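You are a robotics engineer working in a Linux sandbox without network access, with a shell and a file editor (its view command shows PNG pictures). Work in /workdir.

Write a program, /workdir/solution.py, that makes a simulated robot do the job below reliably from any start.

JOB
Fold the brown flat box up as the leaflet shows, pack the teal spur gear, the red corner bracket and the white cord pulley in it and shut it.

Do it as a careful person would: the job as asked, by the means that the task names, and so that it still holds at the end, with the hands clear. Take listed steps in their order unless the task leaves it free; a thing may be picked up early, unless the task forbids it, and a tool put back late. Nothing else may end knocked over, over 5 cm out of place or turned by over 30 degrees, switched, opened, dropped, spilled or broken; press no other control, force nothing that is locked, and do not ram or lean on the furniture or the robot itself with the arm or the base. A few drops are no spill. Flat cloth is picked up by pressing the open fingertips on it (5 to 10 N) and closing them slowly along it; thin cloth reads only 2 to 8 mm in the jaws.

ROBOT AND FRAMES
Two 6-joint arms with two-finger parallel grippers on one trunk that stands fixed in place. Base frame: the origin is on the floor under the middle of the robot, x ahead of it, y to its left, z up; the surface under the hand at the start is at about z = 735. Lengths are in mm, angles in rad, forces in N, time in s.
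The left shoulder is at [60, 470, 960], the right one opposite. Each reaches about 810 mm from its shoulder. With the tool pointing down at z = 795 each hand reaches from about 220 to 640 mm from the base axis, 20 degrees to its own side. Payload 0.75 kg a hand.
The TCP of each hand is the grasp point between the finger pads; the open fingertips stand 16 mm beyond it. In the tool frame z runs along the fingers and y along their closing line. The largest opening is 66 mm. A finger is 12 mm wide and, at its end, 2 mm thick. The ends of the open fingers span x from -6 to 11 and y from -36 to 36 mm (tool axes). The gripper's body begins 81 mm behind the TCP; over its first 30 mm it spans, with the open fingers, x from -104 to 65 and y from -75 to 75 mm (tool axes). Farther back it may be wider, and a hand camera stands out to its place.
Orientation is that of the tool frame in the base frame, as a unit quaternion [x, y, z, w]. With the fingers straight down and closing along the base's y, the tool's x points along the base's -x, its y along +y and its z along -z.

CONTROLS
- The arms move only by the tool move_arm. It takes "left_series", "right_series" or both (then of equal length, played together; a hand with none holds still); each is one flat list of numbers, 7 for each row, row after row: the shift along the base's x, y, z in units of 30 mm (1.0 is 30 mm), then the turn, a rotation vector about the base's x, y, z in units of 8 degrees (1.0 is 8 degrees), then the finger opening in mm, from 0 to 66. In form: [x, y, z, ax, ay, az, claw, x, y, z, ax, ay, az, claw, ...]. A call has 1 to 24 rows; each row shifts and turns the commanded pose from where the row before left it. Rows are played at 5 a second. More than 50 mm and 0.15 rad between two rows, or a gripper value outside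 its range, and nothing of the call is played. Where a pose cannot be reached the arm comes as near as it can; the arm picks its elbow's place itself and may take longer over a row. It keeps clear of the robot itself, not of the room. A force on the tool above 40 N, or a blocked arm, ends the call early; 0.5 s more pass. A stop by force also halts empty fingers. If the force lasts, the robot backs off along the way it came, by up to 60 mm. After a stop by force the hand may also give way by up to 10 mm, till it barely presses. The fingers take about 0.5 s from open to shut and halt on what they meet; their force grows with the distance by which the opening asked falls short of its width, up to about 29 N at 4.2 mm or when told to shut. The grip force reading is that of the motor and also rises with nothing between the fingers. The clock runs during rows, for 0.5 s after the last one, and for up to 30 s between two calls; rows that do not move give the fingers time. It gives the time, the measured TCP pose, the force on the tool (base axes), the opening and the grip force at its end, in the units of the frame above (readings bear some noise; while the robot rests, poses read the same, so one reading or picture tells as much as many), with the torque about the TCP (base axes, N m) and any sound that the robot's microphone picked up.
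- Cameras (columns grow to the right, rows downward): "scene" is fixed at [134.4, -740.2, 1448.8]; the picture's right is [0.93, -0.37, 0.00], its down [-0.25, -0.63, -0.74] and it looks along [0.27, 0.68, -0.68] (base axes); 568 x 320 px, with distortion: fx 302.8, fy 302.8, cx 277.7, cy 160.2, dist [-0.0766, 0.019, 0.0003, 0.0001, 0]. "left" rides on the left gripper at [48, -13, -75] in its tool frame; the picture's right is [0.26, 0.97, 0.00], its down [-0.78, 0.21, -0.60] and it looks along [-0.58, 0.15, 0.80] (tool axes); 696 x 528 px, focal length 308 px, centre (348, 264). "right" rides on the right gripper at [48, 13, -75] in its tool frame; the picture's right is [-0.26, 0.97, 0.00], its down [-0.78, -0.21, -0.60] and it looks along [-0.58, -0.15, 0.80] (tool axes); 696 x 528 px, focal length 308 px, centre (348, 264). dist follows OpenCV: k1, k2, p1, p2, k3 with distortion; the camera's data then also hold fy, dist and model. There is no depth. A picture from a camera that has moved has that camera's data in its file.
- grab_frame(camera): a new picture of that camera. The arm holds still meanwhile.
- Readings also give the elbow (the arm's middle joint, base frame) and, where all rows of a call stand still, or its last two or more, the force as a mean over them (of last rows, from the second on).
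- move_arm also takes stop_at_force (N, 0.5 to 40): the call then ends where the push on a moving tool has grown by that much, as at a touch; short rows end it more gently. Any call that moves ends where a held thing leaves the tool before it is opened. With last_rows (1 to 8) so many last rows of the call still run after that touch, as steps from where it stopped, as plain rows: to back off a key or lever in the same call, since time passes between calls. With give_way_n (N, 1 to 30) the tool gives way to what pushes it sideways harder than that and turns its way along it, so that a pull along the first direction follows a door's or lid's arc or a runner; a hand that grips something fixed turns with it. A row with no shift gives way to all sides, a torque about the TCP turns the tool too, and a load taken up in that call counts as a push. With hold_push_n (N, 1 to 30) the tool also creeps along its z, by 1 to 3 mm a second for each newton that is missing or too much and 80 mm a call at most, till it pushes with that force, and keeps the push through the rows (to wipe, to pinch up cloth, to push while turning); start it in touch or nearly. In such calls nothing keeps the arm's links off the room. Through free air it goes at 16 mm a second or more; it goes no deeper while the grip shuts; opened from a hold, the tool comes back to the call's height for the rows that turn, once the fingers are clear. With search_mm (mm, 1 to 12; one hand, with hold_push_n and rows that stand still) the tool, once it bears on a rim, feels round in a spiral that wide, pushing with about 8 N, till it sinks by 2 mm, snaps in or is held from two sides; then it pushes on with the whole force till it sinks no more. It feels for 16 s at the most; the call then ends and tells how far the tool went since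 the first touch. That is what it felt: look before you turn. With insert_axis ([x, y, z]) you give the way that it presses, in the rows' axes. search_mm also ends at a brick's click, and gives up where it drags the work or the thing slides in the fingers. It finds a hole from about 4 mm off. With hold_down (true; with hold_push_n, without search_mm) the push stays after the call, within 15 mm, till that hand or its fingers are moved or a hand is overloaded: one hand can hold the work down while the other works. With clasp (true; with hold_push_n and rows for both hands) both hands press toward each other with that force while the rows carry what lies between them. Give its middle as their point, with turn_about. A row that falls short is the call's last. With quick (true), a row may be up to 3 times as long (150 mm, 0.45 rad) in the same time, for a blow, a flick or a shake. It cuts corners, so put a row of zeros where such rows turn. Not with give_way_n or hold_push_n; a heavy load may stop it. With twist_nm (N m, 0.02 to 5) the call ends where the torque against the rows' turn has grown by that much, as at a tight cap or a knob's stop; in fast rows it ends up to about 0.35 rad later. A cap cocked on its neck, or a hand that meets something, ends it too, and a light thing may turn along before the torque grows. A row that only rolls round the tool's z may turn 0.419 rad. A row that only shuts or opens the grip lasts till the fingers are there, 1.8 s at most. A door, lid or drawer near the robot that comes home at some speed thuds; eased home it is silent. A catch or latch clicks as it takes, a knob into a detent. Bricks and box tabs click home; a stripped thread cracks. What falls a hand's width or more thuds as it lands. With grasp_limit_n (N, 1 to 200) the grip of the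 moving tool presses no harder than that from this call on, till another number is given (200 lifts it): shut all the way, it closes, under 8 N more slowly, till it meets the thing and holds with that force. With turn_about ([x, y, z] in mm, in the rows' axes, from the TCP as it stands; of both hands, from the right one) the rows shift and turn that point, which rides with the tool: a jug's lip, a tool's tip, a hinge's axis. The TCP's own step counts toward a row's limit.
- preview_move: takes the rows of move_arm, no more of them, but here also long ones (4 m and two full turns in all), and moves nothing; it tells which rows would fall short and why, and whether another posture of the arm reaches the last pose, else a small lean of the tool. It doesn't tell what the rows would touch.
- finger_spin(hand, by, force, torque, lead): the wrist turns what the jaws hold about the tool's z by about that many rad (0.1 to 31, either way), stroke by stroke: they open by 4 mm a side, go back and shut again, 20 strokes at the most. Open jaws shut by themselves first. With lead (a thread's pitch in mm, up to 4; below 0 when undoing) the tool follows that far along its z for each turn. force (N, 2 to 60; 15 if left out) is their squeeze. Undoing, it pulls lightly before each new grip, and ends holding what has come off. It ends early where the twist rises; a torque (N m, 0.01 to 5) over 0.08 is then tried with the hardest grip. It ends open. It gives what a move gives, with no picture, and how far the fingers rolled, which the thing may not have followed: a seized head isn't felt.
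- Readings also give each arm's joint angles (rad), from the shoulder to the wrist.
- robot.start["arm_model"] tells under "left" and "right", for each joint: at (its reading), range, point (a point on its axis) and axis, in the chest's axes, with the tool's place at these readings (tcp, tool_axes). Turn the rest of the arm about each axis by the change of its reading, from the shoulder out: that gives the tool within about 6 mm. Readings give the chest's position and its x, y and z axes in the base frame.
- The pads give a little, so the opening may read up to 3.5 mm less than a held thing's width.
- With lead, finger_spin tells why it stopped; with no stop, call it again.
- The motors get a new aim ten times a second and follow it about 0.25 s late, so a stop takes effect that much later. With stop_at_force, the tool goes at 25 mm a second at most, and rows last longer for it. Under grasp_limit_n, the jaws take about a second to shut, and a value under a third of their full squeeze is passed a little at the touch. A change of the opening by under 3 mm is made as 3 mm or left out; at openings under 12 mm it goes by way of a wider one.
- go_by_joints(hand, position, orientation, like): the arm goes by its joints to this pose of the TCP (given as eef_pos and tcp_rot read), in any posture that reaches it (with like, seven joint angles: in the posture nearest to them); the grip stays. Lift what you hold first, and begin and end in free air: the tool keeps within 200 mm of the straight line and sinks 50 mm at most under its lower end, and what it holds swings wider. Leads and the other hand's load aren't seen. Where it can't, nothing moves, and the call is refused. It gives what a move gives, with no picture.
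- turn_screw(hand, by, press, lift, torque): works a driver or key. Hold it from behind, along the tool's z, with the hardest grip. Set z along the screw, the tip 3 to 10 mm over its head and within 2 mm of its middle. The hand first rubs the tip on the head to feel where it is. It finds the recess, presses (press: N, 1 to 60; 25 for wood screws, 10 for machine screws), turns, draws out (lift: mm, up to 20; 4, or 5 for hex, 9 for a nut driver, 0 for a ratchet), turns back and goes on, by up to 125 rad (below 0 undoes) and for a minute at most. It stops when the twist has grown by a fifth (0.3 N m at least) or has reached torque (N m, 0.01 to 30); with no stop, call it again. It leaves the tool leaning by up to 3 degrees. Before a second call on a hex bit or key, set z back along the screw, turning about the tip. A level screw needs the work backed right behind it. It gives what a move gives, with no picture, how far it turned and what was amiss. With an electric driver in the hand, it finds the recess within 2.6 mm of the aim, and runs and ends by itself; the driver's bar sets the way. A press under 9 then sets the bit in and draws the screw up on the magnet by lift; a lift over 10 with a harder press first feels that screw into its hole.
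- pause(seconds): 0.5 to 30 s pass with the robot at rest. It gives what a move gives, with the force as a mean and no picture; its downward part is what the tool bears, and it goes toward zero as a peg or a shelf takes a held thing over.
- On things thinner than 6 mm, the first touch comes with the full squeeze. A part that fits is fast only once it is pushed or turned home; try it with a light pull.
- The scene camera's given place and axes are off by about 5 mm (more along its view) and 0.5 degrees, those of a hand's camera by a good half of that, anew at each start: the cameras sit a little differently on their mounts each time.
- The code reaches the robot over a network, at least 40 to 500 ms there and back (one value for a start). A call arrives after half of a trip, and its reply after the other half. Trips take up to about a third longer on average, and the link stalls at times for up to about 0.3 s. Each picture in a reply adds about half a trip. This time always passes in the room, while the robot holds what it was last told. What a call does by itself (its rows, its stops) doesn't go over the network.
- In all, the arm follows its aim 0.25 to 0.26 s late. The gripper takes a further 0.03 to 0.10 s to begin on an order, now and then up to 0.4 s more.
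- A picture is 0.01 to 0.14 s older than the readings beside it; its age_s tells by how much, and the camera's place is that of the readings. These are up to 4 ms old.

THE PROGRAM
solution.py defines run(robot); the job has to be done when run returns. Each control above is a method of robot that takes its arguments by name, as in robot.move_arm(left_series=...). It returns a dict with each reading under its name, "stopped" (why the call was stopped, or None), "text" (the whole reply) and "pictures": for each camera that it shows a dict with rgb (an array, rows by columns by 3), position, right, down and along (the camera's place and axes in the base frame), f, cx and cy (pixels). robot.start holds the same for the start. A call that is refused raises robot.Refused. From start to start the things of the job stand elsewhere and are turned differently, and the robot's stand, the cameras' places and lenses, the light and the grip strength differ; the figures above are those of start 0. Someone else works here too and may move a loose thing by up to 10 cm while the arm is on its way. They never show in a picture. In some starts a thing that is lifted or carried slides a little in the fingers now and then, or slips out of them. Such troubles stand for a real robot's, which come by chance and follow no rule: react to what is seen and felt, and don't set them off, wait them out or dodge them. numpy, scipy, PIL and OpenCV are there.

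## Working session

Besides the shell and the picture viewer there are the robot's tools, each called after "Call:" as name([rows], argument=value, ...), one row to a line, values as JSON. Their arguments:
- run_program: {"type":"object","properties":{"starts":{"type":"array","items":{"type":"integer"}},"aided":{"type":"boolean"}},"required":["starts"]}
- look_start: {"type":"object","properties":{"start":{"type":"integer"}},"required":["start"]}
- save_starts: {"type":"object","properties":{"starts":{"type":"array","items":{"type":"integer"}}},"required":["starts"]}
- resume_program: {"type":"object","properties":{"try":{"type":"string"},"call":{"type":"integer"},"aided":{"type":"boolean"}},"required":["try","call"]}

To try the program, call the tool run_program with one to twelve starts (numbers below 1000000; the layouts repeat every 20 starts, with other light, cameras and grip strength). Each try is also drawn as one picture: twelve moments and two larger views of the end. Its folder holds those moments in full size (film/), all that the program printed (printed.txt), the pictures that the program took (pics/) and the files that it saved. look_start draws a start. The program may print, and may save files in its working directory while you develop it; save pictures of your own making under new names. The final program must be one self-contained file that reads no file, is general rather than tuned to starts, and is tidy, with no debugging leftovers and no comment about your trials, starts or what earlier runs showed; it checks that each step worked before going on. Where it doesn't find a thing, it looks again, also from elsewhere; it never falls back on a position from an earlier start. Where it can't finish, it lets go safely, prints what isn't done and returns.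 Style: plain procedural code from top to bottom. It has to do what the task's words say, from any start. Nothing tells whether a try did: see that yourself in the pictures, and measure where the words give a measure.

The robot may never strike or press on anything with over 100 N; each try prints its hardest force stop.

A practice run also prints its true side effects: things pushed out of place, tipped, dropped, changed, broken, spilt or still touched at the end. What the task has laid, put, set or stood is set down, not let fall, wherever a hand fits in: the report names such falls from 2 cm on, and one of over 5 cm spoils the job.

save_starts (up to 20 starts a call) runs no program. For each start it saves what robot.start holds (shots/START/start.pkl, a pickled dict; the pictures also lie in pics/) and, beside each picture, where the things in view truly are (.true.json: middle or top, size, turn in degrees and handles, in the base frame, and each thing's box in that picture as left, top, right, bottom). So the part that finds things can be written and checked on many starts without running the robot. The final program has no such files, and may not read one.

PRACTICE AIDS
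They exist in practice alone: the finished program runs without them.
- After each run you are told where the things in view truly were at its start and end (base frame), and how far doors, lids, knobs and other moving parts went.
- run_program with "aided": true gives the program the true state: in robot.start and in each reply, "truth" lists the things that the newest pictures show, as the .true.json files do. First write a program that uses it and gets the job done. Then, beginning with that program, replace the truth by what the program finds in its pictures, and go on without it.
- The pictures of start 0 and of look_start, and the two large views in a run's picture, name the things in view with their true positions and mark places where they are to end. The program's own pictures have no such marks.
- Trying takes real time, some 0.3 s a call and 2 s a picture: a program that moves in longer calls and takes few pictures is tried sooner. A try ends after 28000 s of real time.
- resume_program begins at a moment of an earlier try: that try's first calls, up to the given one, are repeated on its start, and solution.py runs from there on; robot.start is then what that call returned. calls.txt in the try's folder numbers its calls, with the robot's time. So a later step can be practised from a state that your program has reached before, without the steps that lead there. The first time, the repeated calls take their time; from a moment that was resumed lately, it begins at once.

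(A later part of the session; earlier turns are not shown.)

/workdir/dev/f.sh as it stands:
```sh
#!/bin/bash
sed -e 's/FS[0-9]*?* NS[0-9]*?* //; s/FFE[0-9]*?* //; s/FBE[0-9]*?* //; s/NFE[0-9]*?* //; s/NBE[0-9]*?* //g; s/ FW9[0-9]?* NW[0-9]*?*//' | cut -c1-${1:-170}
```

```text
truly, at the start (base frame, mm): brown flat box middle [394.0, -111.0, 736.0], turned -162.0 degrees; teal spur gear middle [310.0, 184.0, 743.0], turned 67.0 degrees; brown flat box inside top [395.0, -113.0, 738.0], turned -162.0 degrees; red corner bracket middle [501.0, 269.0, 743.0], turned -143.0 degrees; white cord pulley middle [514.0, 100.0, 743.0], turned -59.0 degrees; brown flat box right side middle [282.0, -148.0, 736.0], turned to 0.0 degrees (shut 90.0, open 0.0); brown flat box inner wall middle [340.0, 53.0, 736.0], turned to -0.0 degrees (shut 90.0, open 0.0); brown flat box right front ear middle [247.0, -41.0, 736.0], turned to -0.0 degrees (shut 90.0, open 0.0); brown flat box front wall middle [359.0, -4.0, 736.0], turned to -0.0 degrees (shut 90.0, open 0.0); brown flat box left front ear middle [471.0, 33.0, 736.0], turned to -0.0 degrees (shut 90.0, open 0.0); brown flat box right back ear middle [317.0, -255.0, 736.0], turned to 0.0 degrees (shut 90.0, open 0.0); brown flat box back wall middle [430.0, -219.0, 736.0], turned to -0.0 degrees (shut 90.0, open 0.0); brown flat box wall top middle [349.0, 25.0, 736.0], turned to -0.0 degrees (shut 90.0, open 0.0); brown flat box left side middle [507.0, -74.0, 736.0], turned to 0.0 degrees (shut 90.0, open 0.0); brown flat box left back ear middle [542.0, -181.0, 736.0], turned to 0.0 degrees (shut 90.0, open 0.0); brown flat box right lid wing middle [362.0, -358.0, 736.0], turned to 0.0 degrees (shut 90.0, open 0.0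)
truly, at the end (base frame, mm): brown flat box right back ear middle [306.0, -86.0, 763.0], turned to 89.5 degrees (shut 90.0, open 0.0); brown flat box wall top middle [367.0, 81.0, 790.0], turned to 88.4 degrees (shut 90.0, open 0.0); brown flat box back wall middle [368.0, -90.0, 763.0], turned to 87.7 degrees (shut 90.0, open 0.0); brown flat box front wall middle [367.0, 84.0, 763.0], turned to 89.5 degrees (shut 90.0, open 0.0); brown flat box inner wall middle [367.0, 77.0, 764.0], turned to 90.8 degrees (shut 90.0, open 0.0); brown flat box lid flap middle [367.0, 73.0, 764.0], turned to 86.5 degrees (shut 90.0, open 0.0); brown flat box lid middle [368.0, -9.0, 788.0], turned to 93.3 degrees (shut 90.0, open 0.0); brown flat box right lid wing middle [283.0, -7.0, 767.0], turned to 96.6 degrees (shut 90.0, open 0.0); brown flat box right side middle [276.0, -3.0, 763.0], turned to 89.5 degrees (shut 90.0, open 0.0); brown flat box left lid wing middle [452.0, -6.0, 767.0], turned to 96.6 degrees (shut 90.0, open 0.0); brown flat box left side middle [459.0, -2.0, 763.0], turned to 89.5 degrees (shut 90.0, open 0.0)
truly, parts that move: brown flat box right side turns from 90 (shut) to 0 (open) degrees: 0 at the start, 0 to 145.8 on the way, 89.5 at the end; brown flat box inner wall turns from 90 (shut) to 0 (open) degrees: -0 at the start, -0 to 122.2 on the way, 90.8 at the end; brown flat box right front ear turns from 90 (shut) to 0 (open) degrees: -0 at the start, -26.4 to 146.4 on the way, 89.6 at the end; brown flat box front wall turns from 90 (shut) to 0 (open) degrees: -0 at the start, -1.3 to 90.6 on the way, 89.5 at the end; brown flat box left front ear turns from 90 (shut) to 0 (open) degrees: -0 at the start, -33.2 to 146.3 on the way, 89.6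 at the end; brown flat box right back ear turns from 90 (shut) to 0 (open) degrees: 0 at the start, -26.4 to 146.7 on the way, 89.5 at the end; brown flat box back wall turns from 90 (shut) to 0 (open) degrees: -0 at the start, -1.6 to 90.5 on the way, 87.7 at the end; brown flat box wall top turns from 90 (shut) to 0 (open) degrees: -0 at the start, -0.1 to 88.7 on the way, 88.4 at the end

start 204: the program ran to its end; ended at 1218 s after 518 calls; force stops 0; side effects: none; picture: runs/067_start204/film.png
truly, at the start (base frame, mm): brown flat box middle [474.0, -172.0, 736.0], turned 160.0 degrees; teal spur gear middle [355.0, 204.0, 743.0], turned 53.0 degrees; brown flat box inside top [473.0, -174.0, 738.0], turned 160.0 degrees; red corner bracket middle [306.0, 21.0, 743.0], turned 19.0 degrees; white cord pulley middle [537.0, 82.0, 743.0], turned 159.0 degrees; brown flat box right side middle [363.0, -131.0, 736.0], turned to 0.0 degrees (shut 90.0, open 0.0); brown flat box right back ear middle [324.0, -237.0, 736.0], turned to 0.0 degrees (shut 90.0, open 0.0); brown flat box back wall middle [434.0, -279.0, 736.0], turned to -0.0 degrees (shut 90.0, open 0.0); brown flat box right front ear middle [403.0, -26.0, 736.0], turned to -0.0 degrees (shut 90.0, open 0.0); brown flat box front wall middle [514.0, -66.0, 736.0], turned to -0.0 degrees (shut 90.0, open 0.0); brown flat box right lid wing middle [295.0, -345.0, 736.0], turned to 0.0 degrees (shut 90.0, open 0.0); brown flat box lid middle [397.0, -380.0, 736.0], turned to 0.0 degrees (shut 90.0, open 0.0); brown flat box wall top middle [524.0, -38.0, 736.0], turned to -0.0 degrees (shut 90.0, open 0.0); brown flat box left side middle [585.0, -214.0, 736.0], turned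 to 0.0 degrees (shut 90.0, open 0.0); brown flat box left back ear middle [545.0, -319.0, 736.0], turned to 0.0 degrees (shut 90.0, open 0.0); brown flat box inner wall middle [534.0, -11.0, 736.0], turned to -0.0 degrees (shut 90.0, open 0.0)
truly, at the end (base frame, mm): brown flat box wall top middle [374.0, 87.0, 790.0], turned to 88.5 degrees (shut 90.0, open 0.0); brown flat box right back ear middle [305.0, -77.0, 763.0], turned to 89.5 degrees (shut 90.0, open 0.0); brown flat box front wall middle [374.0, 91.0, 763.0], turned to 89.5 degrees (shut 90.0, open 0.0); brown flat box back wall middle [367.0, -84.0, 763.0], turned to 87.7 degrees (shut 90.0, open 0.0); brown flat box inner wall middle [374.0, 84.0, 764.0], turned to 90.7 degrees (shut 90.0, open 0.0); brown flat box lid flap middle [374.0, 79.0, 767.0], turned to 87.1 degrees (shut 90.0, open 0.0); brown flat box lid middle [371.0, -3.0, 789.0], turned to 92.6 degrees (shut 90.0, open 0.0); brown flat box right side middle [279.0, 8.0, 763.0], turned to 89.3 degrees (shut 90.0, open 0.0); brown flat box right lid wing middle [286.0, 4.0, 769.0], turned to 95.1 degrees (shut 90.0, open 0.0); brown flat box left lid wing middle [456.0, -3.0, 769.0], turned to 95.7 degrees (shut 90.0, open 0.0); brown flat box left side middle [463.0, 0.0, 763.0], turned to 89.3 degrees (shut 90.0, open 0.0)
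truly, parts that move: brown flat box right side turns from 90 (shut) to 0 (open) degrees: 0 at the start, 0 to 145.2 on the way, 89.3 at the end; brown flat box right back ear turns from 90 (shut) to 0 (open) degrees: 0 at the start, -24.6 to 147.1 on the way, 89.5 at the end; brown flat box back wall turns from 90 (shut) to 0 (open) degrees: -0 at the start, -2.7 to 90.5 on the way, 87.7 at the end; brown flat box right front ear turns from 90 (shut) to 0 (open) degrees: -0 at the start, -24.6 to 146.1 on the way, 89.6 at the end; brown flat box front wall turns from 90 (shut) to 0 (open) degrees: -0 at the start, -1.6 to 90.5 on the way, 89.5 at the end; brown flat box right lid wing turns from 90 (shut) to 0 (open) degrees: 0 at the start, -0.3 to 162.2 on the way, 95.1 at the end; brown flat box lid turns from 90 (shut) to 0 (open) degrees: 0 at the start, -1.6 to 92.6 on the way, 92.6 at the end; brown flat box wall top turns from 90 (shut) to 0 (open) degrees: -0 at the start, -0.1 to 88.7 on the way, 88.5 at the end

start 205: the program ran to its end; ended at 959 s after 363 calls; force stops 3, the hardest at 51 N; side effects: none; picture: runs/067_start205/film.png
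truly, at the start (base frame, mm): brown flat box middle [438.0, -76.0, 736.0], turned 179.0 degrees; teal spur gear middle [458.0, 176.0, 743.0], turned -166.0 degrees; brown flat box inside top [438.0, -78.0, 738.0], turned 179.0 degrees; red corner bracket middle [270.0, 116.0, 743.0], turned -14.0 degrees; white cord pulley middle [593.0, 210.0, 743.0], turned -149.0 degrees; brown flat box back wall middle [437.0, -190.0, 736.0], turned to -0.0 degrees (shut 90.0, open 0.0); brown flat box right back ear middle [319.0, -187.0, 736.0], turned to 0.0 degrees (shut 90.0, open 0.0); brown flat box right side middle [320.0, -74.0, 736.0], turned to 0.0 degrees (shut 90.0, open 0.0); brown flat box lid middle [435.0, -298.0, 736.0], turned to 0.0 degrees (shut 90.0, open 0.0); brown flat box inner wall middle [441.0, 96.0, 736.0], turned to -0.0 degrees (shut 90.0, open 0.0); brown flat box right lid wing middle [327.0, -299.0, 736.0], turned to 0.0 degrees (shut 90.0, open 0.0); brown flat box left back ear middle [555.0, -191.0, 736.0], turned to 0.0 degrees (shut 90.0, open 0.0); brown flat box left side middle [557.0, -78.0, 736.0], turned to 0.0 degrees (shut 90.0, open 0.0); brown flat box front wall middle [440.0, 37.0, 736.0], turned to -0.0 degrees (shut 90.0, open 0.0); brown flat box right front ear middle [322.0, 38.0, 736.0], turned to -0.0 degrees (shut 90.0, open 0.0); brown flat box wall top middle [441.0, 67.0, 736.0], turned to -0.0 degrees (shut 90.0, open 0.0)
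truly, at the end (base frame, mm): brown flat box middle [355.0, -13.0, 737.0], turned 179.0 degrees; teal spur gear middle [493.0, 199.0, 743.0], turned -162.0 degrees; brown flat box inside top [355.0, -14.0, 738.0], turned 179.0 degrees; red corner bracket middle [268.0, 240.0, 743.0], turned -47.0 degrees; white cord pulley middle [593.0, 210.0, 743.0], turned -149.0 degrees; brown flat box right lid wing middle [245.0, -236.0, 737.0], turned to 0.1 degrees (shut 90.0, open 0.0); brown flat box lid flap middle [351.0, -337.0, 737.0], turned to 0.0 degrees (shut 90.0, open 0.0); brown flat box lid middle [353.0, -234.0, 736.0], turned to 0.0 degrees (shut 90.0, open 0.0); brown flat box inner wall middle [357.0, 96.0, 813.0], turned to 41.4 degrees (shut 90.0, open 0.0); brown flat box wall top middle [357.0, 102.0, 785.0], turned to 6.9 degrees (shut 90.0, open 0.0); brown flat box right back ear middle [291.0, -97.0, 764.0], turned to 86.1 degrees (shut 90.0, open 0.0); brown flat box back wall middle [354.0, -126.0, 737.0], turned to -0.0 degrees (shut 90.0, open 0.0); brown flat box left lid wing middle [460.0, -239.0, 737.0], turned to 0.1 degrees (shut 90.0, open 0.0); brown flat box right front ear middle [293.0, 72.0, 764.0], turned to 89.3 degrees (shut 90.0, open 0.0); brown flat box front wall middle [356.0, 87.0, 760.0], turned to 59.6 degrees (shut 90.0, open 0.0); brown flat box left back ear middle [426.0, -99.0, 771.0], turned to 86.4 degrees (shut 90.0, open 0.0)
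truly, parts that move: brown flat box back wall turns from 90 (shut) to 0 (open) degrees: -0 at the start, -0.7 to 0.2 on the way, -0 at the end; brown flat box right back ear turns from 90 (shut) to 0 (open) degrees: 0 at the start, -27.3 to 146.6 on the way, 86.1 at the end; brown flat box right side turns from 90 (shut) to 0 (open) degrees: 0 at the start, 0 to 146.1 on the way, 87.2 at the end; brown flat box lid turns from 90 (shut) to 0 (open) degrees: 0 at the start, -0.3 to 0.9 on the way, 0 at the end; brown flat box inner wall turns from 90 (shut) to 0 (open) degrees: -0 at the start, -0 to 60.9 on the way, 41.4 at the end; brown flat box right lid wing turns from 90 (shut) to 0 (open) degrees: 0 at the start, 0 to 0.1 on the way, 0.1 at the end; brown flat box left back ear turns from 90 (shut) to 0 (open) degrees: 0 at the start, -36.2 to 147.1 on the way, 86.4 at the end; brown flat box left side turns from 90 (shut) to 0 (open) degrees: 0 at the start, 0 to 148.8 on the way, 71.9 at the end

start 207: the program ran to its end; ended at 1225 s after 485 calls; force stops 0; side effects: none; picture: runs/067_start207/film.png
truly, at the start (base frame, mm): brown flat box middle [448.0, -131.0, 736.0], turned 177.0 degrees; teal spur gear middle [629.0, 121.0, 743.0], turned -133.0 degrees; brown flat box inside top [448.0, -133.0, 738.0], turned 177.0 degrees; red corner bracket middle [435.0, 132.0, 743.0], turned 83.0 degrees; white cord pulley middle [323.0, 256.0, 743.0], turned 12.0 degrees; brown flat box right front ear middle [335.0, -13.0, 736.0], turned to -0.0 degrees (shut 90.0, open 0.0); brown flat box inner wall middle [456.0, 41.0, 736.0], turned to -0.0 degrees (shut 90.0, open 0.0); brown flat box wall top middle [454.0, 12.0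, 736.0], turned to -0.0 degrees (shut 90.0, open 0.0); brown flat box right side middle [330.0, -126.0, 736.0], turned to 0.0 degrees (shut 90.0, open 0.0); brown flat box front wall middle [453.0, -18.0, 736.0], turned to -0.0 degrees (shut 90.0, open 0.0); brown flat box right back ear middle [325.0, -238.0, 736.0], turned to 0.0 degrees (shut 90.0, open 0.0); brown flat box back wall middle [443.0, -244.0, 736.0], turned to -0.0 degrees (shut 90.0, open 0.0); brown flat box left front ear middle [571.0, -24.0, 736.0], turned to -0.0 degrees (shut 90.0, open 0.0); brown flat box left side middle [566.0, -137.0, 736.0], turned to 0.0 degrees (shut 90.0, open 0.0); brown flat box right lid wing middle [330.0, -351.0, 736.0], turned to 0.0 degrees (shut 90.0, open 0.0); brown flat box left back ear middle [561.0, -249.0, 736.0], turned to 0.0 degrees (shut 90.0, open 0.0)
truly, at the end (base frame, mm): brown flat box wall top middle [363.0, 83.0, 789.0], turned to 93.9 degrees (shut 90.0, open 0.0); brown flat box right back ear middle [305.0, -85.0, 763.0], turned to 89.5 degrees (shut 90.0, open 0.0); brown flat box front wall middle [363.0, 87.0, 763.0], turned to 89.5 degrees (shut 90.0, open 0.0); brown flat box back wall middle [368.0, -88.0, 763.0], turned to 87.8 degrees (shut 90.0, open 0.0); brown flat box inner wall middle [363.0, 79.0, 763.0], turned to 85.3 degrees (shut 90.0, open 0.0); brown flat box lid flap middle [363.0, 75.0, 761.0], turned to 85.3 degrees (shut 90.0, open 0.0); brown flat box lid middle [365.0, -7.0, 786.0], turned to 94.5 degrees (shut 90.0, open 0.0); brown flat box right lid wing middle [281.0, -7.0, 766.0], turned to 97.7 degrees (shut 90.0, open 0.0); brown flat box right side middle [274.0, -3.0, 763.0], turned to 89.8 degrees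 (shut 90.0, open 0.0); brown flat box left lid wing middle [450.0, -2.0, 766.0], turned to 96.5 degrees (shut 90.0, open 0.0); brown flat box left side middle [457.0, 2.0, 763.0], turned to 89.8 degrees (shut 90.0, open 0.0)
truly, parts that move: brown flat box right front ear turns from 90 (shut) to 0 (open) degrees: -0 at the start, -25 to 146.5 on the way, 89.6 at the end; brown flat box inner wall turns from 90 (shut) to 0 (open) degrees: -0 at the start, -0 to 109.5 on the way, 85.3 at the end; brown flat box wall top turns from 90 (shut) to 0 (open) degrees: -0 at the start, -0.1 to 97.5 on the way, 93.9 at the end; brown flat box right side turns from 90 (shut) to 0 (open) degrees: 0 at the start, 0 to 145.3 on the way, 89.8 at the end; brown flat box front wall turns from 90 (shut) to 0 (open) degrees: -0 at the start, -0.4 to 90.5 on the way, 89.5 at the end; brown flat box right back ear turns from 90 (shut) to 0 (open) degrees: 0 at the start, -24.9 to 146.4 on the way, 89.5 at the end; brown flat box back wall turns from 90 (shut) to 0 (open) degrees: -0 at the start, -1.7 to 90.5 on the way, 87.8 at the end; brown flat box left front ear turns from 90 (shut) to 0 (open) degrees: -0 at the start, -30.6 to 147.3 on the way, 89.6 at the end

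start 209: the program ran to its end; ended at 1353 s after 472 calls; force stops 0; side effects: none; picture: runs/067_start209/film.png
truly, at the start (base frame, mm): brown flat box middle [346.0, -61.0, 736.0], turned 175.0 degrees; teal spur gear middle [264.0, 234.0, 743.0], turned -113.0 degrees; brown flat box inside top [346.0, -63.0, 738.0], turned 175.0 degrees; red corner bracket middle [381.0, 215.0, 743.0], turned 30.0 degrees; white cord pulley middle [456.0, 172.0, 743.0], turned 156.0 degrees; brown flat box back wall middle [336.0, -174.0, 736.0], turned to -0.0 degrees (shut 90.0, open 0.0); brown flat box right side middle [229.0, -50.0, 736.0], turned to 0.0 degrees (shut 90.0, open 0.0); brown flat box left side middle [464.0, -72.0, 736.0], turned to 0.0 degrees (shut 90.0, open 0.0); brown flat box front wall middle [357.0, 51.0, 736.0], turned to -0.0 degrees (shut 90.0, open 0.0); brown flat box right back ear middle [218.0, -162.0, 736.0], turned to 0.0 degrees (shut 90.0, open 0.0); brown flat box left back ear middle [453.0, -184.0, 736.0], turned to 0.0 degrees (shut 90.0, open 0.0); brown flat box wall top middle [359.0, 81.0, 736.0], turned to -0.0 degrees (shut 90.0, open 0.0); brown flat box right front ear middle [239.0, 62.0, 736.0], turned to -0.0 degrees (shut 90.0, open 0.0); brown flat box left front ear middle [474.0, 40.0, 736.0], turned to -0.0 degrees (shut 90.0, open 0.0); brown flat box inner wall middle [362.0, 110.0, 736.0], turned to -0.0 degrees (shut 90.0, open 0.0); brown flat box lid middle [326.0, -282.0, 736.0], turned to 0.0 degrees (shut 90.0, open 0.0)
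truly, at the end (base frame, mm): brown flat box right back ear middle [309.0, -87.0, 763.0], turned to 89.6 degrees (shut 90.0, open 0.0); brown flat box wall top middle [376.0, 79.0, 790.0], turned to 88.2 degrees (shut 90.0, open 0.0); brown flat box back wall middle [372.0, -93.0, 763.0], turned to 87.7 degrees (shut 90.0, open 0.0); brown flat box front wall middle [376.0, 82.0, 763.0], turned to 89.5 degrees (shut 90.0, open 0.0); brown flat box inner wall middle [376.0, 75.0, 764.0], turned to 91.1 degrees (shut 90.0, open 0.0); brown flat box lid flap middle [375.0, 70.0, 763.0], turned to 86.1 degrees (shut 90.0, open 0.0); brown flat box lid middle [373.0, -12.0, 787.0], turned to 93.7 degrees (shut 90.0, open 0.0); brown flat box right lid wing middle [287.0, -7.0, 767.0], turned to 91.7 degrees (shut 90.0, open 0.0); brown flat box right side middle [282.0, -3.0, 763.0], turned to 89.5 degrees (shut 90.0, open 0.0); brown flat box left lid wing middle [458.0, -11.0, 767.0], turned to 95.9 degrees (shut 90.0, open 0.0); brown flat box left side middle [465.0, -7.0, 763.0], turned to 89.5 degrees (shut 90.0, open 0.0)
truly, parts that move: brown flat box back wall turns from 90 (shut) to 0 (open) degrees: -0 at the start, -1.2 to 90.5 on the way, 87.7 at the end; brown flat box right side turns from 90 (shut) to 0 (open) degrees: 0 at the start, 0 to 146.7 on the way, 89.5 at the end; brown flat box left side turns from 90 (shut) to 0 (open) degrees: 0 at the start, 0 to 150.1 on the way, 89.5 at the end; brown flat box front wall turns from 90 (shut) to 0 (open) degrees: -0 at the start, -2.3 to 90.5 on the way, 89.5 at the end; brown flat box right back ear turns from 90 (shut) to 0 (open) degrees: 0 at the start, -27.9 to 146.8 on the way, 89.6 at the end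; brown flat box left back ear turns from 90 (shut) to 0 (open) degrees: 0 at the start, -41.4 to 147.2 on the way, 89.5 at the end; brown flat box wall top turns from 90 (shut) to 0 (open) degrees: -0 at the start, -0.1 to 88.6 on the way, 88.2 at the end; brown flat box right front ear turns from 90 (shut) to 0 (open) degrees: -0 at the start, -27.9 to 147.1 on the way, 89.6 at the end

start 211: the program ran to its end; ended at 1250 s after 470 calls; force stops 0; side effects: none; picture: runs/067_start211/film.png
truly, at the start (base frame, mm): brown flat box middle [416.0, -62.0, 736.0], turned 148.0 degrees; teal spur gear middle [484.0, 189.0, 743.0], turned -175.0 degrees; brown flat box inside top [415.0, -64.0, 738.0], turned 148.0 degrees; red corner bracket middle [310.0, 229.0, 743.0], turned 118.0 degrees; white cord pulley middle [400.0, 186.0, 743.0], turned 27.0 degrees; brown flat box back wall middle [356.0, -158.0, 736.0], turned to -0.0 degrees (shut 90.0, open 0.0); brown flat box right back ear middle [256.0, -95.0, 736.0], turned to 0.0 degrees (shut 90.0, open 0.0); brown flat box right side middle [316.0, 0.0, 736.0], turned to 0.0 degrees (shut 90.0, open 0.0); brown flat box lid middle [299.0, -250.0, 736.0], turned to -0.0 degrees (shut 90.0, open 0.0); brown flat box right lid wing middle [206.0, -196.0, 736.0], turned to 0.0 degrees (shut 90.0, open 0.0); brown flat box left back ear middle [456.0, -220.0, 736.0], turned to 0.0 degrees (shut 90.0, open 0.0); brown flat box left side middle [516.0, -125.0, 736.0], turned to -0.0 degrees (shut 90.0, open 0.0); brown flat box front wall middle [476.0, 34.0, 736.0], turned to -0.0 degrees (shut 90.0, open 0.0); brown flat box right front ear middle [375.0, 96.0, 736.0], turned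 to -0.0 degrees (shut 90.0, open 0.0); brown flat box wall top middle [492.0, 59.0, 736.0], turned to -0.0 degrees (shut 90.0, open 0.0); brown flat box left lid wing middle [388.0, -310.0, 736.0], turned to 0.0 degrees (shut 90.0, open 0.0)
truly, at the end (base frame, mm): brown flat box right back ear middle [307.0, -86.0, 763.0], turned to 89.5 degrees (shut 90.0, open 0.0); brown flat box wall top middle [371.0, 81.0, 790.0], turned to 89.8 degrees (shut 90.0, open 0.0); brown flat box back wall middle [369.0, -91.0, 763.0], turned to 87.8 degrees (shut 90.0, open 0.0); brown flat box front wall middle [371.0, 84.0, 763.0], turned to 89.5 degrees (shut 90.0, open 0.0); brown flat box inner wall middle [371.0, 77.0, 763.0], turned to 89.4 degrees (shut 90.0, open 0.0); brown flat box lid flap middle [371.0, 72.0, 762.0], turned to 85.8 degrees (shut 90.0, open 0.0); brown flat box lid middle [370.0, -10.0, 787.0], turned to 94.0 degrees (shut 90.0, open 0.0); brown flat box right lid wing middle [285.0, -6.0, 766.0], turned to 95.7 degrees (shut 90.0, open 0.0); brown flat box right side middle [279.0, -2.0, 763.0], turned to 89.6 degrees (shut 90.0, open 0.0); brown flat box left lid wing middle [455.0, -8.0, 766.0], turned to 95.9 degrees (shut 90.0, open 0.0); brown flat box left side middle [462.0, -4.0, 763.0], turned to 89.6 degrees (shut 90.0, open 0.0)
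truly, parts that move: brown flat box back wall turns from 90 (shut) to 0 (open) degrees: -0 at the start, -1.9 to 90.5 on the way, 87.8 at the end; brown flat box right back ear turns from 90 (shut) to 0 (open) degrees: 0 at the start, -27.9 to 146.5 on the way, 89.5 at the end; brown flat box right side turns from 90 (shut) to 0 (open) degrees: 0 at the start, 0 to 146.8 on the way, 89.6 at the end; brown flat box lid turns from 90 (shut) to 0 (open) degrees: -0 at the start, -0.6 to 94 on the way, 94 at the end; brown flat box right lid wing turns from 90 (shut) to 0 (open) degrees: 0 at the start, -0.5 to 162 on the way, 95.7 at the end; brown flat box left back ear turns from 90 (shut) to 0 (open) degrees: 0 at the start, -30.4 to 146.6 on the way, 89.5 at the end; brown flat box left side turns from 90 (shut) to 0 (open) degrees: -0 at the start, -0 to 147.5 on the way, 89.6 at the end; brown flat box front wall turns from 90 (shut) to 0 (open) degrees: -0 at the start, -1.2 to 90.6 on the way, 89.5 at the end

start 214: the program ran to its end; ended at 1254 s after 511 calls; force stops 0; side effects: none; picture: runs/067_start214/film.png
truly, at the start (base frame, mm): brown flat box middle [342.0, -94.0, 736.0], turned -179.0 degrees; teal spur gear middle [551.0, 82.0, 743.0], turned 81.0 degrees; brown flat box inside top [342.0, -95.0, 738.0], turned -179.0 degrees; red corner bracket middle [461.0, 141.0, 743.0], turned 18.0 degrees; white cord pulley middle [349.0, 231.0, 743.0], turned 33.0 degrees; brown flat box back wall middle [345.0, -207.0, 736.0], turned to -0.0 degrees (shut 90.0, open 0.0); brown flat box right side middle [224.0, -96.0, 736.0], turned to 0.0 degrees (shut 90.0, open 0.0); brown flat box left side middle [460.0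, -91.0, 736.0], turned to 0.0 degrees (shut 90.0, open 0.0); brown flat box front wall middle [339.0, 20.0, 736.0], turned to -0.0 degrees (shut 90.0, open 0.0); brown flat box right back ear middle [227.0, -209.0, 736.0], turned to 0.0 degrees (shut 90.0, open 0.0); brown flat box left back ear middle [463.0, -203.0, 736.0], turned to 0.0 degrees (shut 90.0, open 0.0); brown flat box wall top middle [339.0, 49.0, 736.0], turned to -0.0 degrees (shut 90.0, open 0.0); brown flat box right front ear middle [221.0, 16.0, 736.0], turned to -0.0 degrees (shut 90.0, open 0.0); brown flat box left front ear middle [457.0, 22.0, 736.0], turned to -0.0 degrees (shut 90.0, open 0.0); brown flat box inner wall middle [338.0, 79.0, 736.0], turned to -0.0 degrees (shut 90.0, open 0.0); brown flat box lid middle [347.0, -315.0, 736.0], turned to 0.0 degrees (shut 90.0, open 0.0)
truly, at the end (base frame, mm): brown flat box middle [373.0, -5.0, 736.0], turned 180.0 degrees; brown flat box right back ear middle [310.0, -88.0, 763.0], turned to 89.5 degrees (shut 90.0, open 0.0); brown flat box back wall middle [373.0, -93.0, 763.0], turned to 87.7 degrees (shut 90.0, open 0.0); brown flat box wall top middle [373.0, 78.0, 790.0], turned to 90.4 degrees (shut 90.0, open 0.0); brown flat box front wall middle [373.0, 82.0, 763.0], turned to 89.5 degrees (shut 90.0, open 0.0); brown flat box inner wall middle [373.0, 74.0, 763.0], turned to 88.8 degrees (shut 90.0, open 0.0); brown flat box lid flap middle [373.0, 70.0, 764.0], turned to 86.3 degrees (shut 90.0, open 0.0); brown flat box lid middle [373.0, -12.0, 788.0], turned to 93.5 degrees (shut 90.0, open 0.0); brown flat box right lid wing middle [288.0, -9.0, 767.0], turned to 97.1 degrees (shut 90.0, open 0.0); brown flat box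 right side middle [281.0, -5.0, 763.0], turned to 89.5 degrees (shut 90.0, open 0.0); brown flat box left lid wing middle [457.0, -10.0, 767.0], turned to 97.1 degrees (shut 90.0, open 0.0); brown flat box left side middle [465.0, -6.0, 763.0], turned to 89.5 degrees (shut 90.0, open 0.0)
truly, parts that move: brown flat box back wall turns from 90 (shut) to 0 (open) degrees: -0 at the start, -1 to 90.5 on the way, 87.7 at the end; brown flat box right side turns from 90 (shut) to 0 (open) degrees: 0 at the start, 0 to 146.1 on the way, 89.5 at the end; brown flat box left side turns from 90 (shut) to 0 (open) degrees: 0 at the start, 0 to 146.9 on the way, 89.5 at the end; brown flat box front wall turns from 90 (shut) to 0 (open) degrees: -0 at the start, -1.3 to 90.6 on the way, 89.5 at the end; brown flat box right back ear turns from 90 (shut) to 0 (open) degrees: 0 at the start, -27 to 147.2 on the way, 89.5 at the end; brown flat box left back ear turns from 90 (shut) to 0 (open) degrees: 0 at the start, -27.9 to 146.6 on the way, 89.5 at the end; brown flat box wall top turns from 90 (shut) to 0 (open) degrees: -0 at the start, -0.1 to 90.6 on the way, 90.4 at the end; brown flat box right front ear turns from 90 (shut) to 0 (open) degrees: -0 at the start, -27.1 to 146.7 on the way, 89.6 at the end

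start 216: the program ran to its end; ended at 1201 s after 473 calls; force stops 1, the hardest at 42 N; side effects: none; picture: runs/067_start216/film.png
truly, at the start (base frame, mm): brown flat box middle [454.0, -75.0, 736.0], turned -172.0 degrees; teal spur gear middle [466.0, 289.0, 743.0], turned -171.0 degrees; brown flat box inside top [455.0, -77.0, 738.0], turned -172.0 degrees; red corner bracket middle [612.0, 173.0, 743.0], turned 174.0 degrees; white cord pulley middle [297.0, 248.0, 743.0], turned 102.0 degrees; brown flat box right side middle [337.0, -92.0, 736.0], turned to 0.0 degrees (shut 90.0, open 0.0); brown flat box right front ear middle [322.0, 20.0, 736.0], turned to -0.0 degrees (shut 90.0, open 0.0); brown flat box right back ear middle [353.0, -203.0, 736.0], turned to 0.0 degrees (shut 90.0, open 0.0); brown flat box inner wall middle [431.0, 96.0, 736.0], turned to -0.0 degrees (shut 90.0, open 0.0); brown flat box front wall middle [439.0, 37.0, 736.0], turned to -0.0 degrees (shut 90.0, open 0.0); brown flat box wall top middle [435.0, 66.0, 736.0], turned to -0.0 degrees (shut 90.0, open 0.0); brown flat box back wall middle [470.0, -188.0, 736.0], turned to -0.0 degrees (shut 90.0, open 0.0); brown flat box right lid wing middle [379.0, -313.0, 736.0], turned to 0.0 degrees (shut 90.0, open 0.0); brown flat box left front ear middle [556.0, 52.0, 736.0], turned to -0.0 degrees (shut 90.0, open 0.0); brown flat box left side middle [572.0, -59.0, 736.0], turned to 0.0 degrees (shut 90.0, open 0.0); brown flat box lid middle [485.0, -295.0, 736.0], turned to 0.0 degrees (shut 90.0, open 0.0)
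truly, at the end (base frame, mm): brown flat box right back ear middle [322.0, -99.0, 763.0], turned to 89.6 degrees (shut 90.0, open 0.0); brown flat box back wall middle [384.0, -104.0, 763.0], turned to 87.7 degrees (shut 90.0, open 0.0); brown flat box wall top middle [385.0, 68.0, 790.0], turned to 85.3 degrees (shut 90.0, open 0.0); brown flat box front wall middle [385.0, 71.0, 763.0], turned to 89.5 degrees (shut 90.0, open 0.0); brown flat box inner wall middle [385.0, 64.0, 764.0], turned to 93.9 degrees (shut 90.0, open 0.0); brown flat box lid flap middle [385.0, 59.0, 764.0], turned to 86.5 degrees (shut 90.0, open 0.0); brown flat box right lid wing middle [300.0, -20.0, 767.0], turned to 97.2 degrees (shut 90.0, open 0.0); brown flat box lid middle [385.0, -23.0, 788.0], turned to 93.3 degrees (shut 90.0, open 0.0); brown flat box right side middle [293.0, -16.0, 763.0], turned to 89.5 degrees (shut 90.0, open 0.0); brown flat box left lid wing middle [469.0, -20.0, 767.0], turned to 96.4 degrees (shut 90.0, open 0.0); brown flat box left side middle [476.0, -16.0, 763.0], turned to 89.5 degrees (shut 90.0, open 0.0)
truly, parts that move: brown flat box right side turns from 90 (shut) to 0 (open) degrees: 0 at the start, 0 to 145.9 on the way, 89.5 at the end; brown flat box right front ear turns from 90 (shut) to 0 (open) degrees: -0 at the start, -26.7 to 146.9 on the way, 89.6 at the end; brown flat box right back ear turns from 90 (shut) to 0 (open) degrees: 0 at the start, -26.7 to 146.6 on the way, 89.6 at the end; brown flat box inner wall turns from 90 (shut) to 0 (open) degrees: -0 at the start, -0 to 121.7 on the way, 93.9 at the end; brown flat box front wall turns from 90 (shut) to 0 (open) degrees: -0 at the start, -0.7 to 90.7 on the way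, 89.5 at the end; brown flat box wall top turns from 90 (shut) to 0 (open) degrees: -0 at the start, -0.1 to 85.5 on the way, 85.3 at the end; brown flat box back wall turns from 90 (shut) to 0 (open) degrees: -0 at the start, -1.7 to 90.5 on the way, 87.7 at the end; brown flat box right lid wing turns from 90 (shut) to 0 (open) degrees: 0 at the start, -0.2 to 163.8 on the way, 97.2 at the end

start 219: the program ran to its end; ended at 1253 s after 513 calls; force stops 0; side effects: none; picture: runs/067_start219/film.png
truly, at the start (base frame, mm): brown flat box middle [406.0, -127.0, 736.0], turned 179.0 degrees; teal spur gear middle [422.0, 232.0, 743.0], turned 46.0 degrees; brown flat box inside top [406.0, -129.0, 738.0], turned 179.0 degrees; red corner bracket middle [352.0, 127.0, 743.0], turned 12.0 degrees; white cord pulley middle [448.0, 118.0, 743.0], turned 77.0 degrees; brown flat box right side middle [288.0, -126.0, 736.0], turned to 0.0 degrees (shut 90.0, open 0.0); brown flat box right front ear middle [290.0, -13.0, 736.0], turned to -0.0 degrees (shut 90.0, open 0.0); brown flat box inner wall middle [409.0, 45.0, 736.0], turned to -0.0 degrees (shut 90.0, open 0.0); brown flat box right back ear middle [287.0, -238.0, 736.0], turned to 0.0 degrees (shut 90.0, open 0.0); brown flat box front wall middle [408.0, -14.0, 736.0], turned to -0.0 degrees (shut 90.0, open 0.0); brown flat box wall top middle [409.0, 16.0, 736.0], turned to -0.0 degrees (shut 90.0, open 0.0); brown flat box back wall middle [405.0, -241.0, 736.0], turned to -0.0 degrees (shut 90.0, open 0.0); brown flat box left side middle [525.0, -129.0, 736.0], turned to 0.0 degrees (shut 90.0, open 0.0); brown flat box left front ear middle [526.0, -17.0, 736.0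], turned to -0.0 degrees (shut 90.0, open 0.0); brown flat box left back ear middle [523.0, -242.0, 736.0], turned to 0.0 degrees (shut 90.0, open 0.0); brown flat box right lid wing middle [296.0, -350.0, 736.0], turned to 0.0 degrees (shut 90.0, open 0.0)
truly, at the end (base frame, mm): brown flat box wall top middle [374.0, 83.0, 789.0], turned to 90.7 degrees (shut 90.0, open 0.0); brown flat box right back ear middle [311.0, -84.0, 763.0], turned to 89.5 degrees (shut 90.0, open 0.0); brown flat box back wall middle [373.0, -88.0, 763.0], turned to 87.7 degrees (shut 90.0, open 0.0); brown flat box front wall middle [374.0, 86.0, 763.0], turned to 89.5 degrees (shut 90.0, open 0.0); brown flat box inner wall middle [374.0, 79.0, 763.0], turned to 88.5 degrees (shut 90.0, open 0.0); brown flat box lid flap middle [374.0, 75.0, 763.0], turned to 86.1 degrees (shut 90.0, open 0.0); brown flat box right lid wing middle [287.0, -4.0, 767.0], turned to 91.8 degrees (shut 90.0, open 0.0); brown flat box lid middle [373.0, -7.0, 787.0], turned to 93.7 degrees (shut 90.0, open 0.0); brown flat box right side middle [282.0, 0.0, 763.0], turned to 89.5 degrees (shut 90.0, open 0.0); brown flat box left lid wing middle [458.0, -5.0, 767.0], turned to 96.8 degrees (shut 90.0, open 0.0); brown flat box left side middle [465.0, -1.0, 763.0], turned to 89.5 degrees (shut 90.0, open 0.0)
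truly, parts that move: brown flat box right side turns from 90 (shut) to 0 (open) degrees: 0 at the start, 0 to 146.2 on the way, 89.5 at the end; brown flat box right front ear turns from 90 (shut) to 0 (open) degrees: -0 at the start, -27.5 to 146.4 on the way, 89.6 at the end; brown flat box inner wall turns from 90 (shut) to 0 (open) degrees: -0 at the start, -0 to 113.8 on the way, 88.5 at the end; brown flat box right back ear turns from 90 (shut) to 0 (open) degrees: 0 at the start, -27.5 to 146.4 on the way, 89.5 at the end; brown flat box front wall turns from 90 (shut) to 0 (open) degrees: -0 at the start, -0.3 to 90.5 on the way, 89.5 at the end; brown flat box wall top turns from 90 (shut) to 0 (open) degrees: -0 at the start, -0.1 to 90.9 on the way, 90.7 at the end; brown flat box back wall turns from 90 (shut) to 0 (open) degrees: -0 at the start, -1.4 to 90.5 on the way, 87.7 at the end; brown flat box left side turns from 90 (shut) to 0 (open) degrees: 0 at the start, 0 to 147 on the way, 89.5 at the end
```

```bash
cd /workdir; sed -n '/RESULT 2/,$p' runs/067_start205/dbg.txt | grep -v "take over\|^CL\|lag miss" | sed -E "s/np.float64//" | cut -c1-215 | sed -n '1,2p;/STEP 4/,$p' | head -64; grep -B3 -A3 "TROUBLE" runs/067_start216/dbg.txt | dev/f.sh 220; grep -c TROUBLE runs/067_start*/dbg.txt | tr '\n' ' '
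```

```text
#### RESULT 2 True E[405.1,-94.3,-9.8 FS87 NS85 FFE-18 FBE-17 NFE-12 NBE-12] T[399,-91,-10 FS88 NS86 FFE-17? FBE-17 NFE-12 NBE-12]
== checkpoint s2 call 137
#### STEP 4 fold the ears in t 478.8 real 443
look left True 94 E[365.3,-16.2,0.1 FS87 NS85 FFE-17 FBE-17 NFE-12 NBE-12] T[359,-13,0 FS88 NS86 FFE-17 FBE-17? NFE-12 NBE-12]
('pinched', 1.8) l 105.3,121.1,31.8 e 0.0,0.1,2.4 F5 T[359,-12,0 FS87 NS86? FFE-18 FBE-17 NFE-12? NBE-12]
over l 72.7,50.7,35.1 e -1.0,-0.6,1.1 F14 T[359,-12,0 FS86 NS86? FFE147 FBE-17 NFE-12? NBE-12]
bent l 56.4,83.5,77.0 e -0.2,1.9,0.1 F5 T[359,-12,0 FS87 NS86? FFE87 FBE-17 NFE-12? NBE-12]
('pinched', 1.8) l -102.7,123.0,33.0 e 0.1,-0.9,1.1 F6 T[359,-12,0 FS87? NS85 FFE87? FBE-17 NFE-12 NBE-12]
over l -72.2,49.8,36.4 e -0.8,0.2,0.4 F7 T[359,-12,0 FS87? NS85 FFE87? FBE-17 NFE147 NBE-12]
bent l -58.1,84.8,78.4 e -0.8,0.6,-0.0 F4 T[359,-12,0 FS87? NS85 FFE87 FBE-17 NFE87 NBE-12]
look left True 92 E[365.8,-15.8,0.1 FS87 NS85 FFE88 FBE-17 NFE87 NBE-12] T[359,-12,0 FS87 NS85 FFE87 FBE-17? NFE87 NBE-12]
look right True 92 E[366.2,-15.7,-0.0 FS86 NS85 FFE86 FBE-17 NFE87 NBE-12] T[359,-12,0 FS87 NS85 FFE87? FBE-17 NFE87 NBE-12]
('pinched', 1.8) r 104.7,-120.9,32.2 e 0.3,-0.4,2.0 F5 T[360,-13,0 FS87 NS85? FFE87 FBE-16 NFE87 NBE-12]
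over r 71.7,-48.6,35.2 e 0.2,-1.5,1.1 F12 T[359,-13,0 FS86 NS85 FFE87 FBE147 NFE87 NBE-12]
bent r 57.7,-83.6,78.4 e -1.2,-1.8,-1.1 F5 T[359,-13,0 FS86 NS85? FFE87 FBE87 NFE87 NBE-12]
('pinched', 1.8) r -102.7,-122.3,33.4 e -0.2,0.1,0.7 F5 T[359,-13,0 FS86? NS85 FFE87 FBE87 NFE87 NBE-12]
over r -72.3,-48.4,36.7 e -0.8,-1.7,0.2 F4 T[359,-13,0 FS86 NS84 FFE87 FBE87 NFE87 NBE147]
bent r -58.4,-83.7,78.9 e -0.5,-1.6,-0.5 F6 T[359,-13,0 FS86? NS84 FFE87 FBE87 NFE87 NBE86]
look right True 84 E[365.9,-16.2,-0.1 FS86 NS85 FFE85 FBE88 NFE87 NBE87] T[359,-13,0 FS86 NS84 FFE87? FBE87 NFE87 NBE86]
#### RESULT 4 True E[365.9,-16.2,-0.1 FS86 NS85 FFE85 FBE88 NFE87 NBE87] T[359,-13,0 FS86? NS84? FFE87? FBE87 NFE87 NBE86]
== checkpoint s4 call 268
#### STEP 5 fold the front wall up and roll the inner wall in t 668.9 real 651
look left True 90 E[365.6,-16.2,-0.0 FS86 NS85 FFE86 FBE87 NFE87 NBE86] T[359,-13,0 FS86 NS84 FFE87 FBE87? NFE87 NBE86]
land l 1.7,167.0,2.8 e -1.7,-2.3,-0.0 F16 r 1.0,-41.2,5.9 e -1.0,-2.8,-1.9 F35 T[361,-10,0 FS86 NS84 FFE87 FBE87 NFE87 NBE86]
raised l -4.3,136.9,44.1 e 4.3,12.4,-2.5 F5 r 1.3,-41.2,5.8 e -1.3,-2.8,-1.8 F32 T[361,-10,0 FS86 NS84 FFE87 FBE87 NFE87 NBE86 FW7 WT14 IW42]
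lifted l 0.2,171.2,46.6 e -0.2,1.4,0.4 F10 T[361,-10,0 FS86 NS84 FFE87 FBE87 NFE87 NBE86 WT3 IW20]
first leg l 46.2,182.1,27.5 e -1.2,2.6,-2.1 F8 r 1.6,-40.9,5.9 e -1.6,-3.1,-1.9 F32 T[361,-10,0 FS86 NS84 FFE87 FBE87 NFE87 NBE86 FW2 WT13 IW40]
('leg', 0.0) l 46.2,59.9,85.2 e -1.2,0.0,2.0 F13 r 1.7,-40.8,6.0 e -1.7,-3.2,-2.0 F29 T[361,-10,0 FS86 NS84 FFE90 FBE87 NFE91 NBE86 FW90 WT14 IW38]
('leg', 60.9) l 42.3,61.7,74.8 e 2.7,12.6,-21.4 F32 r 1.9,-40.8,5.8 e -1.9,-3.2,-1.8 F29 T[361,-10,0 FS86 NS84 FFE97 FBE87 NFE94 NBE86 FW91 WT4 IW21]
  ! 286 stopped in row 13 (left hand): the force on the tool passed its limit at 51 N (the readings are from after the stop); the commanded pose is now the measured one stopped in row 13 (left hand): the force on th
TROUBLE roll_front_wall () stopped in row 13 (left hand): the force on the tool passed its limit at 51 N (the readings are from after the stop); the commanded pose is now the measured one T[362,-10,0 FS65 NS65 FFE15
  scan 4.0 -> {'front wall': 52, 'wall top': 28, 'inner wall': 30} 21432.0
look left True 80 E[366.8,-49.7,-2.3 FS86 NS85 FFE86 FBE87 NFE87 NBE86 FW56 WT14 IW28] T[360,-46,-2 FS72 NS70 FFE89 FBE87? NFE89 NBE86 FW58 WT4 IW18]
('leg', 0.0) l 44.3,58.6,85.8 e 0.7,1.3,1.4 F11 r 2.4,-41.4,6.0 e -2.4,-2.6,-2.0 F32 T[362,-43,-2 FS72 NS70 FFE106 FBE87 NFE105 NBE86 FW95 WT10 IW33]
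('leg', 62.1) l 41.1,68.8,60.3 e 3.9,5.6,-6.9 F22 r 2.5,-41.5,5.7 e -2.5,-2.5,-1.7 F32 T[362,-43,-2 FS74 NS74 FFE110 FBE87 NFE110 NBE86 FW96 WT16 IW53]
  ! 301 stopped in row 8 (left hand): the force on the tool passed its limit at 40 N (the readings are from after the stop); the commanded pose is now the measured one stopped in row 8 (left hand): the force on the 
TROUBLE roll_front_wall () stopped in row 8 (left hand): the force on the tool passed its limit at 40 N (the readings are from after the stop); the commanded pose is now the measured one T[364,-44,-3 FS75 NS75 FFE11
look left True 74 E[376.7,-95.0,-7.1 FS86 NS85 FFE86 FBE87 NFE87 NBE86 FW55 WT14 IW28] T[360,-89,-5 FS75? NS75 FFE89 FBE87? NFE90 NBE86 FW58 WT7 IW31]
('put back', 0.0) l -91.9,24.6,29.4 e 0.4,0.4,0.6 F12 T[359,-88,-5 FS75 NS70 FFE89 FBE87 NFE89 NBE86 FW54 WT7 IW31]
look left True 71 E[365.1,-89.1,-4.8 FS86 NS85 FFE86 FBE87 NFE86 NBE87 FW55 WT14 IW25] T[359,-88,-5 FS75 NS70 FFE89 FBE87? NFE89 NBE86 FW54 WT7 IW31]
('leg', 0.0) l 42.3,55.7,85.5 e 2.7,4.2,1.7 F14 r 1.1,-41.4,5.9 e -1.1,-2.6,-1.9 F31 T[361,-86,-5 FS75 NS71 FFE94 FBE87 NFE97 NBE86 FW91 WT10 IW42]
('leg', 61.8) l 38.9,69.1,58.4 e 6.1,5.2,-5.0 F22 r 1.4,-41.5,5.8 e -1.4,-2.5,-1.8 F32 T[361,-86,-5 FS76 NS75 FFE100 FBE87 NFE102 NBE86 FW93 WT14 IW61]
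  ! 325 None left hand out of reach, approached as far as the arm can: row 13 (row 13: the arm would meet the robot's body; short by 41.0 mm and 0.0 rad)
('leg', 35.1) l -181.7,322.9,19.3 e 226.7,-249.5,-6.6 F8 r 1.1,-41.3,5.9 e -1.1,-2.7,-1.9 F33 T[360,-86,-4 FS77 NS78 FFE87 FBE87 NFE80 NBE86 FW44 WT6 IW41]
('shut', 0.0) l 45.4,86.4,24.9 e -0.4,-3.4,-16.5 F29 T[362,-87,-5 FS70 NS70 FFE151 FBE87 NFE151 NBE86 FW105 WT9 IW42]
TROUBLE roll_front_wall () the front wall is not between the fingers T[362,-87,-5 FS70 NS70 FFE151 FBE87 NFE151 NBE86 FW105 WT9 IW42]
  ! 327 None left hand out of reach, approached as far as the arm can: row 1 (row 1: joint 2 at its end (1 is at the shoulder); short by 36.0 mm and 0.0 rad)
  scan 52.0 -> {'front wall': 90, 'wall top': 90, 'inner wall': 90} 1260.0
look left True 66 E[368.7,-130.1,-11.1 FS86 NS85 FFE86 FBE87 NFE86 NBE87 FW59 WT41 IW69] T[350,-122,-8 FS72? NS70? FFE89 FBE86 NFE90 NBE86 FW61 WT7 IW41]
('put back', 0.0) l -89.9,25.6,28.8 e -1.6,-0.6,1.2 F14 T[349,-122,-8 FS72 NS70 FFE89 FBE86 NFE89 NBE86 FW61 WT7 IW42]
look left True 69 E[361.8,-127.8,-9.5 FS86 NS85 FFE86 FBE86 NFE86 NBE87 FW59 WT39 IW67] T[349,-122,-8 FS72 NS70? FFE89 FBE86? NFE89 NBE86 FW61 WT7 IW42]
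  ! 345 stopped in row 11 (right hand): the force on the tool passed its limit at 42 N (the readings are from after the stop); the commanded pose is now the measured one stopped in row 11 (right hand): the force on 
TROUBLE roll_front_wall () stopped in row 11 (right hand): the force on the tool passed its limit at 42 N (the readings are from after the stop); the commanded pose is now the measured one T[350,-120,-8 FS72 NS70 FF
look left True 73 E[356.0,-127.9,-8.2 FS86 NS85 FFE86 FBE86 NFE86 NBE87 FW59 WT38 IW67] T[349,-124,-8 FS72 NS70 FFE89 FBE86? NFE89 NBE86 FW60 WT7 IW42]
('put back', 1.8) l -92.2,23.0,30.9 e 0.7,2.0,-0.9 F9 T[355,-14,-1 FS72 NS90 FFE89 FBE86 NFE89 NBE86 FW60 WT7 IW41]
look left True 70 E[362.5,-15.2,-1.0 FS86 NS85 FFE86 FBE86 NFE86 NBE87 FW59 WT38 IW66] T[355,-13,-1 FS72 NS87 FFE89 FBE86 NFE89 NBE86? FW60 WT7 IW41]
#### RESULT 5 False E[362.5,-15.2,-1.0 FS86 NS85 FFE86 FBE86 NFE86 NBE87 FW59 WT38 IW66] T[355,-13,-1 FS72? NS87? FFE89? FBE86 NFE89 NBE86 FW60 WT7 IW41]
== checkpoint s5 call 363
real 956 calls 363
  ! 254 stopped in row 3 (left hand): the force on the tool passed its limit at 42 N (the readings are from after the stop); the commanded pose is now the measured one stopped in row 3 (left hand): the force on the tool 
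  take over left 3.5,-4.4,16.1
  take over right 5.8,5.4,7.9
TROUBLE roll_front_wall () stopped in row 3 (left hand): the force on the tool passed its limit at 42 N (the readings are from after the stop); the commanded pose is now the measured one T[377,-15,-1 FW86 WT7 IW12]
  lag miss left 2.7,0.7,4.4 -0.3,-0.2,0.0
  scan 52.0 -> {'front wall': 50, 'wall top': 12, 'inner wall': 8} 3805.0
look left True 83 E[368.1,-26.1,-0.1 FW49 WT10 IW7] T[376,-28,0 FS83 NS83 FFE84 FBE86? NFE86 FW49 WT7 IW12]
runs/067_start200/dbg.txt:0 runs/067_start201/dbg.txt:0 runs/067_start202/dbg.txt:0 runs/067_start203/dbg.txt:0 runs/067_start204/dbg.txt:0 runs/067_start205/dbg.txt:4 runs/067_start207/dbg.txt:0 runs/067_start209/dbg.txt:0 runs/067_start211/dbg.txt:0 runs/067_start214/dbg.txt:0 runs/067_start216/dbg.txt:1 runs/067_start219/dbg.txt:0 
```

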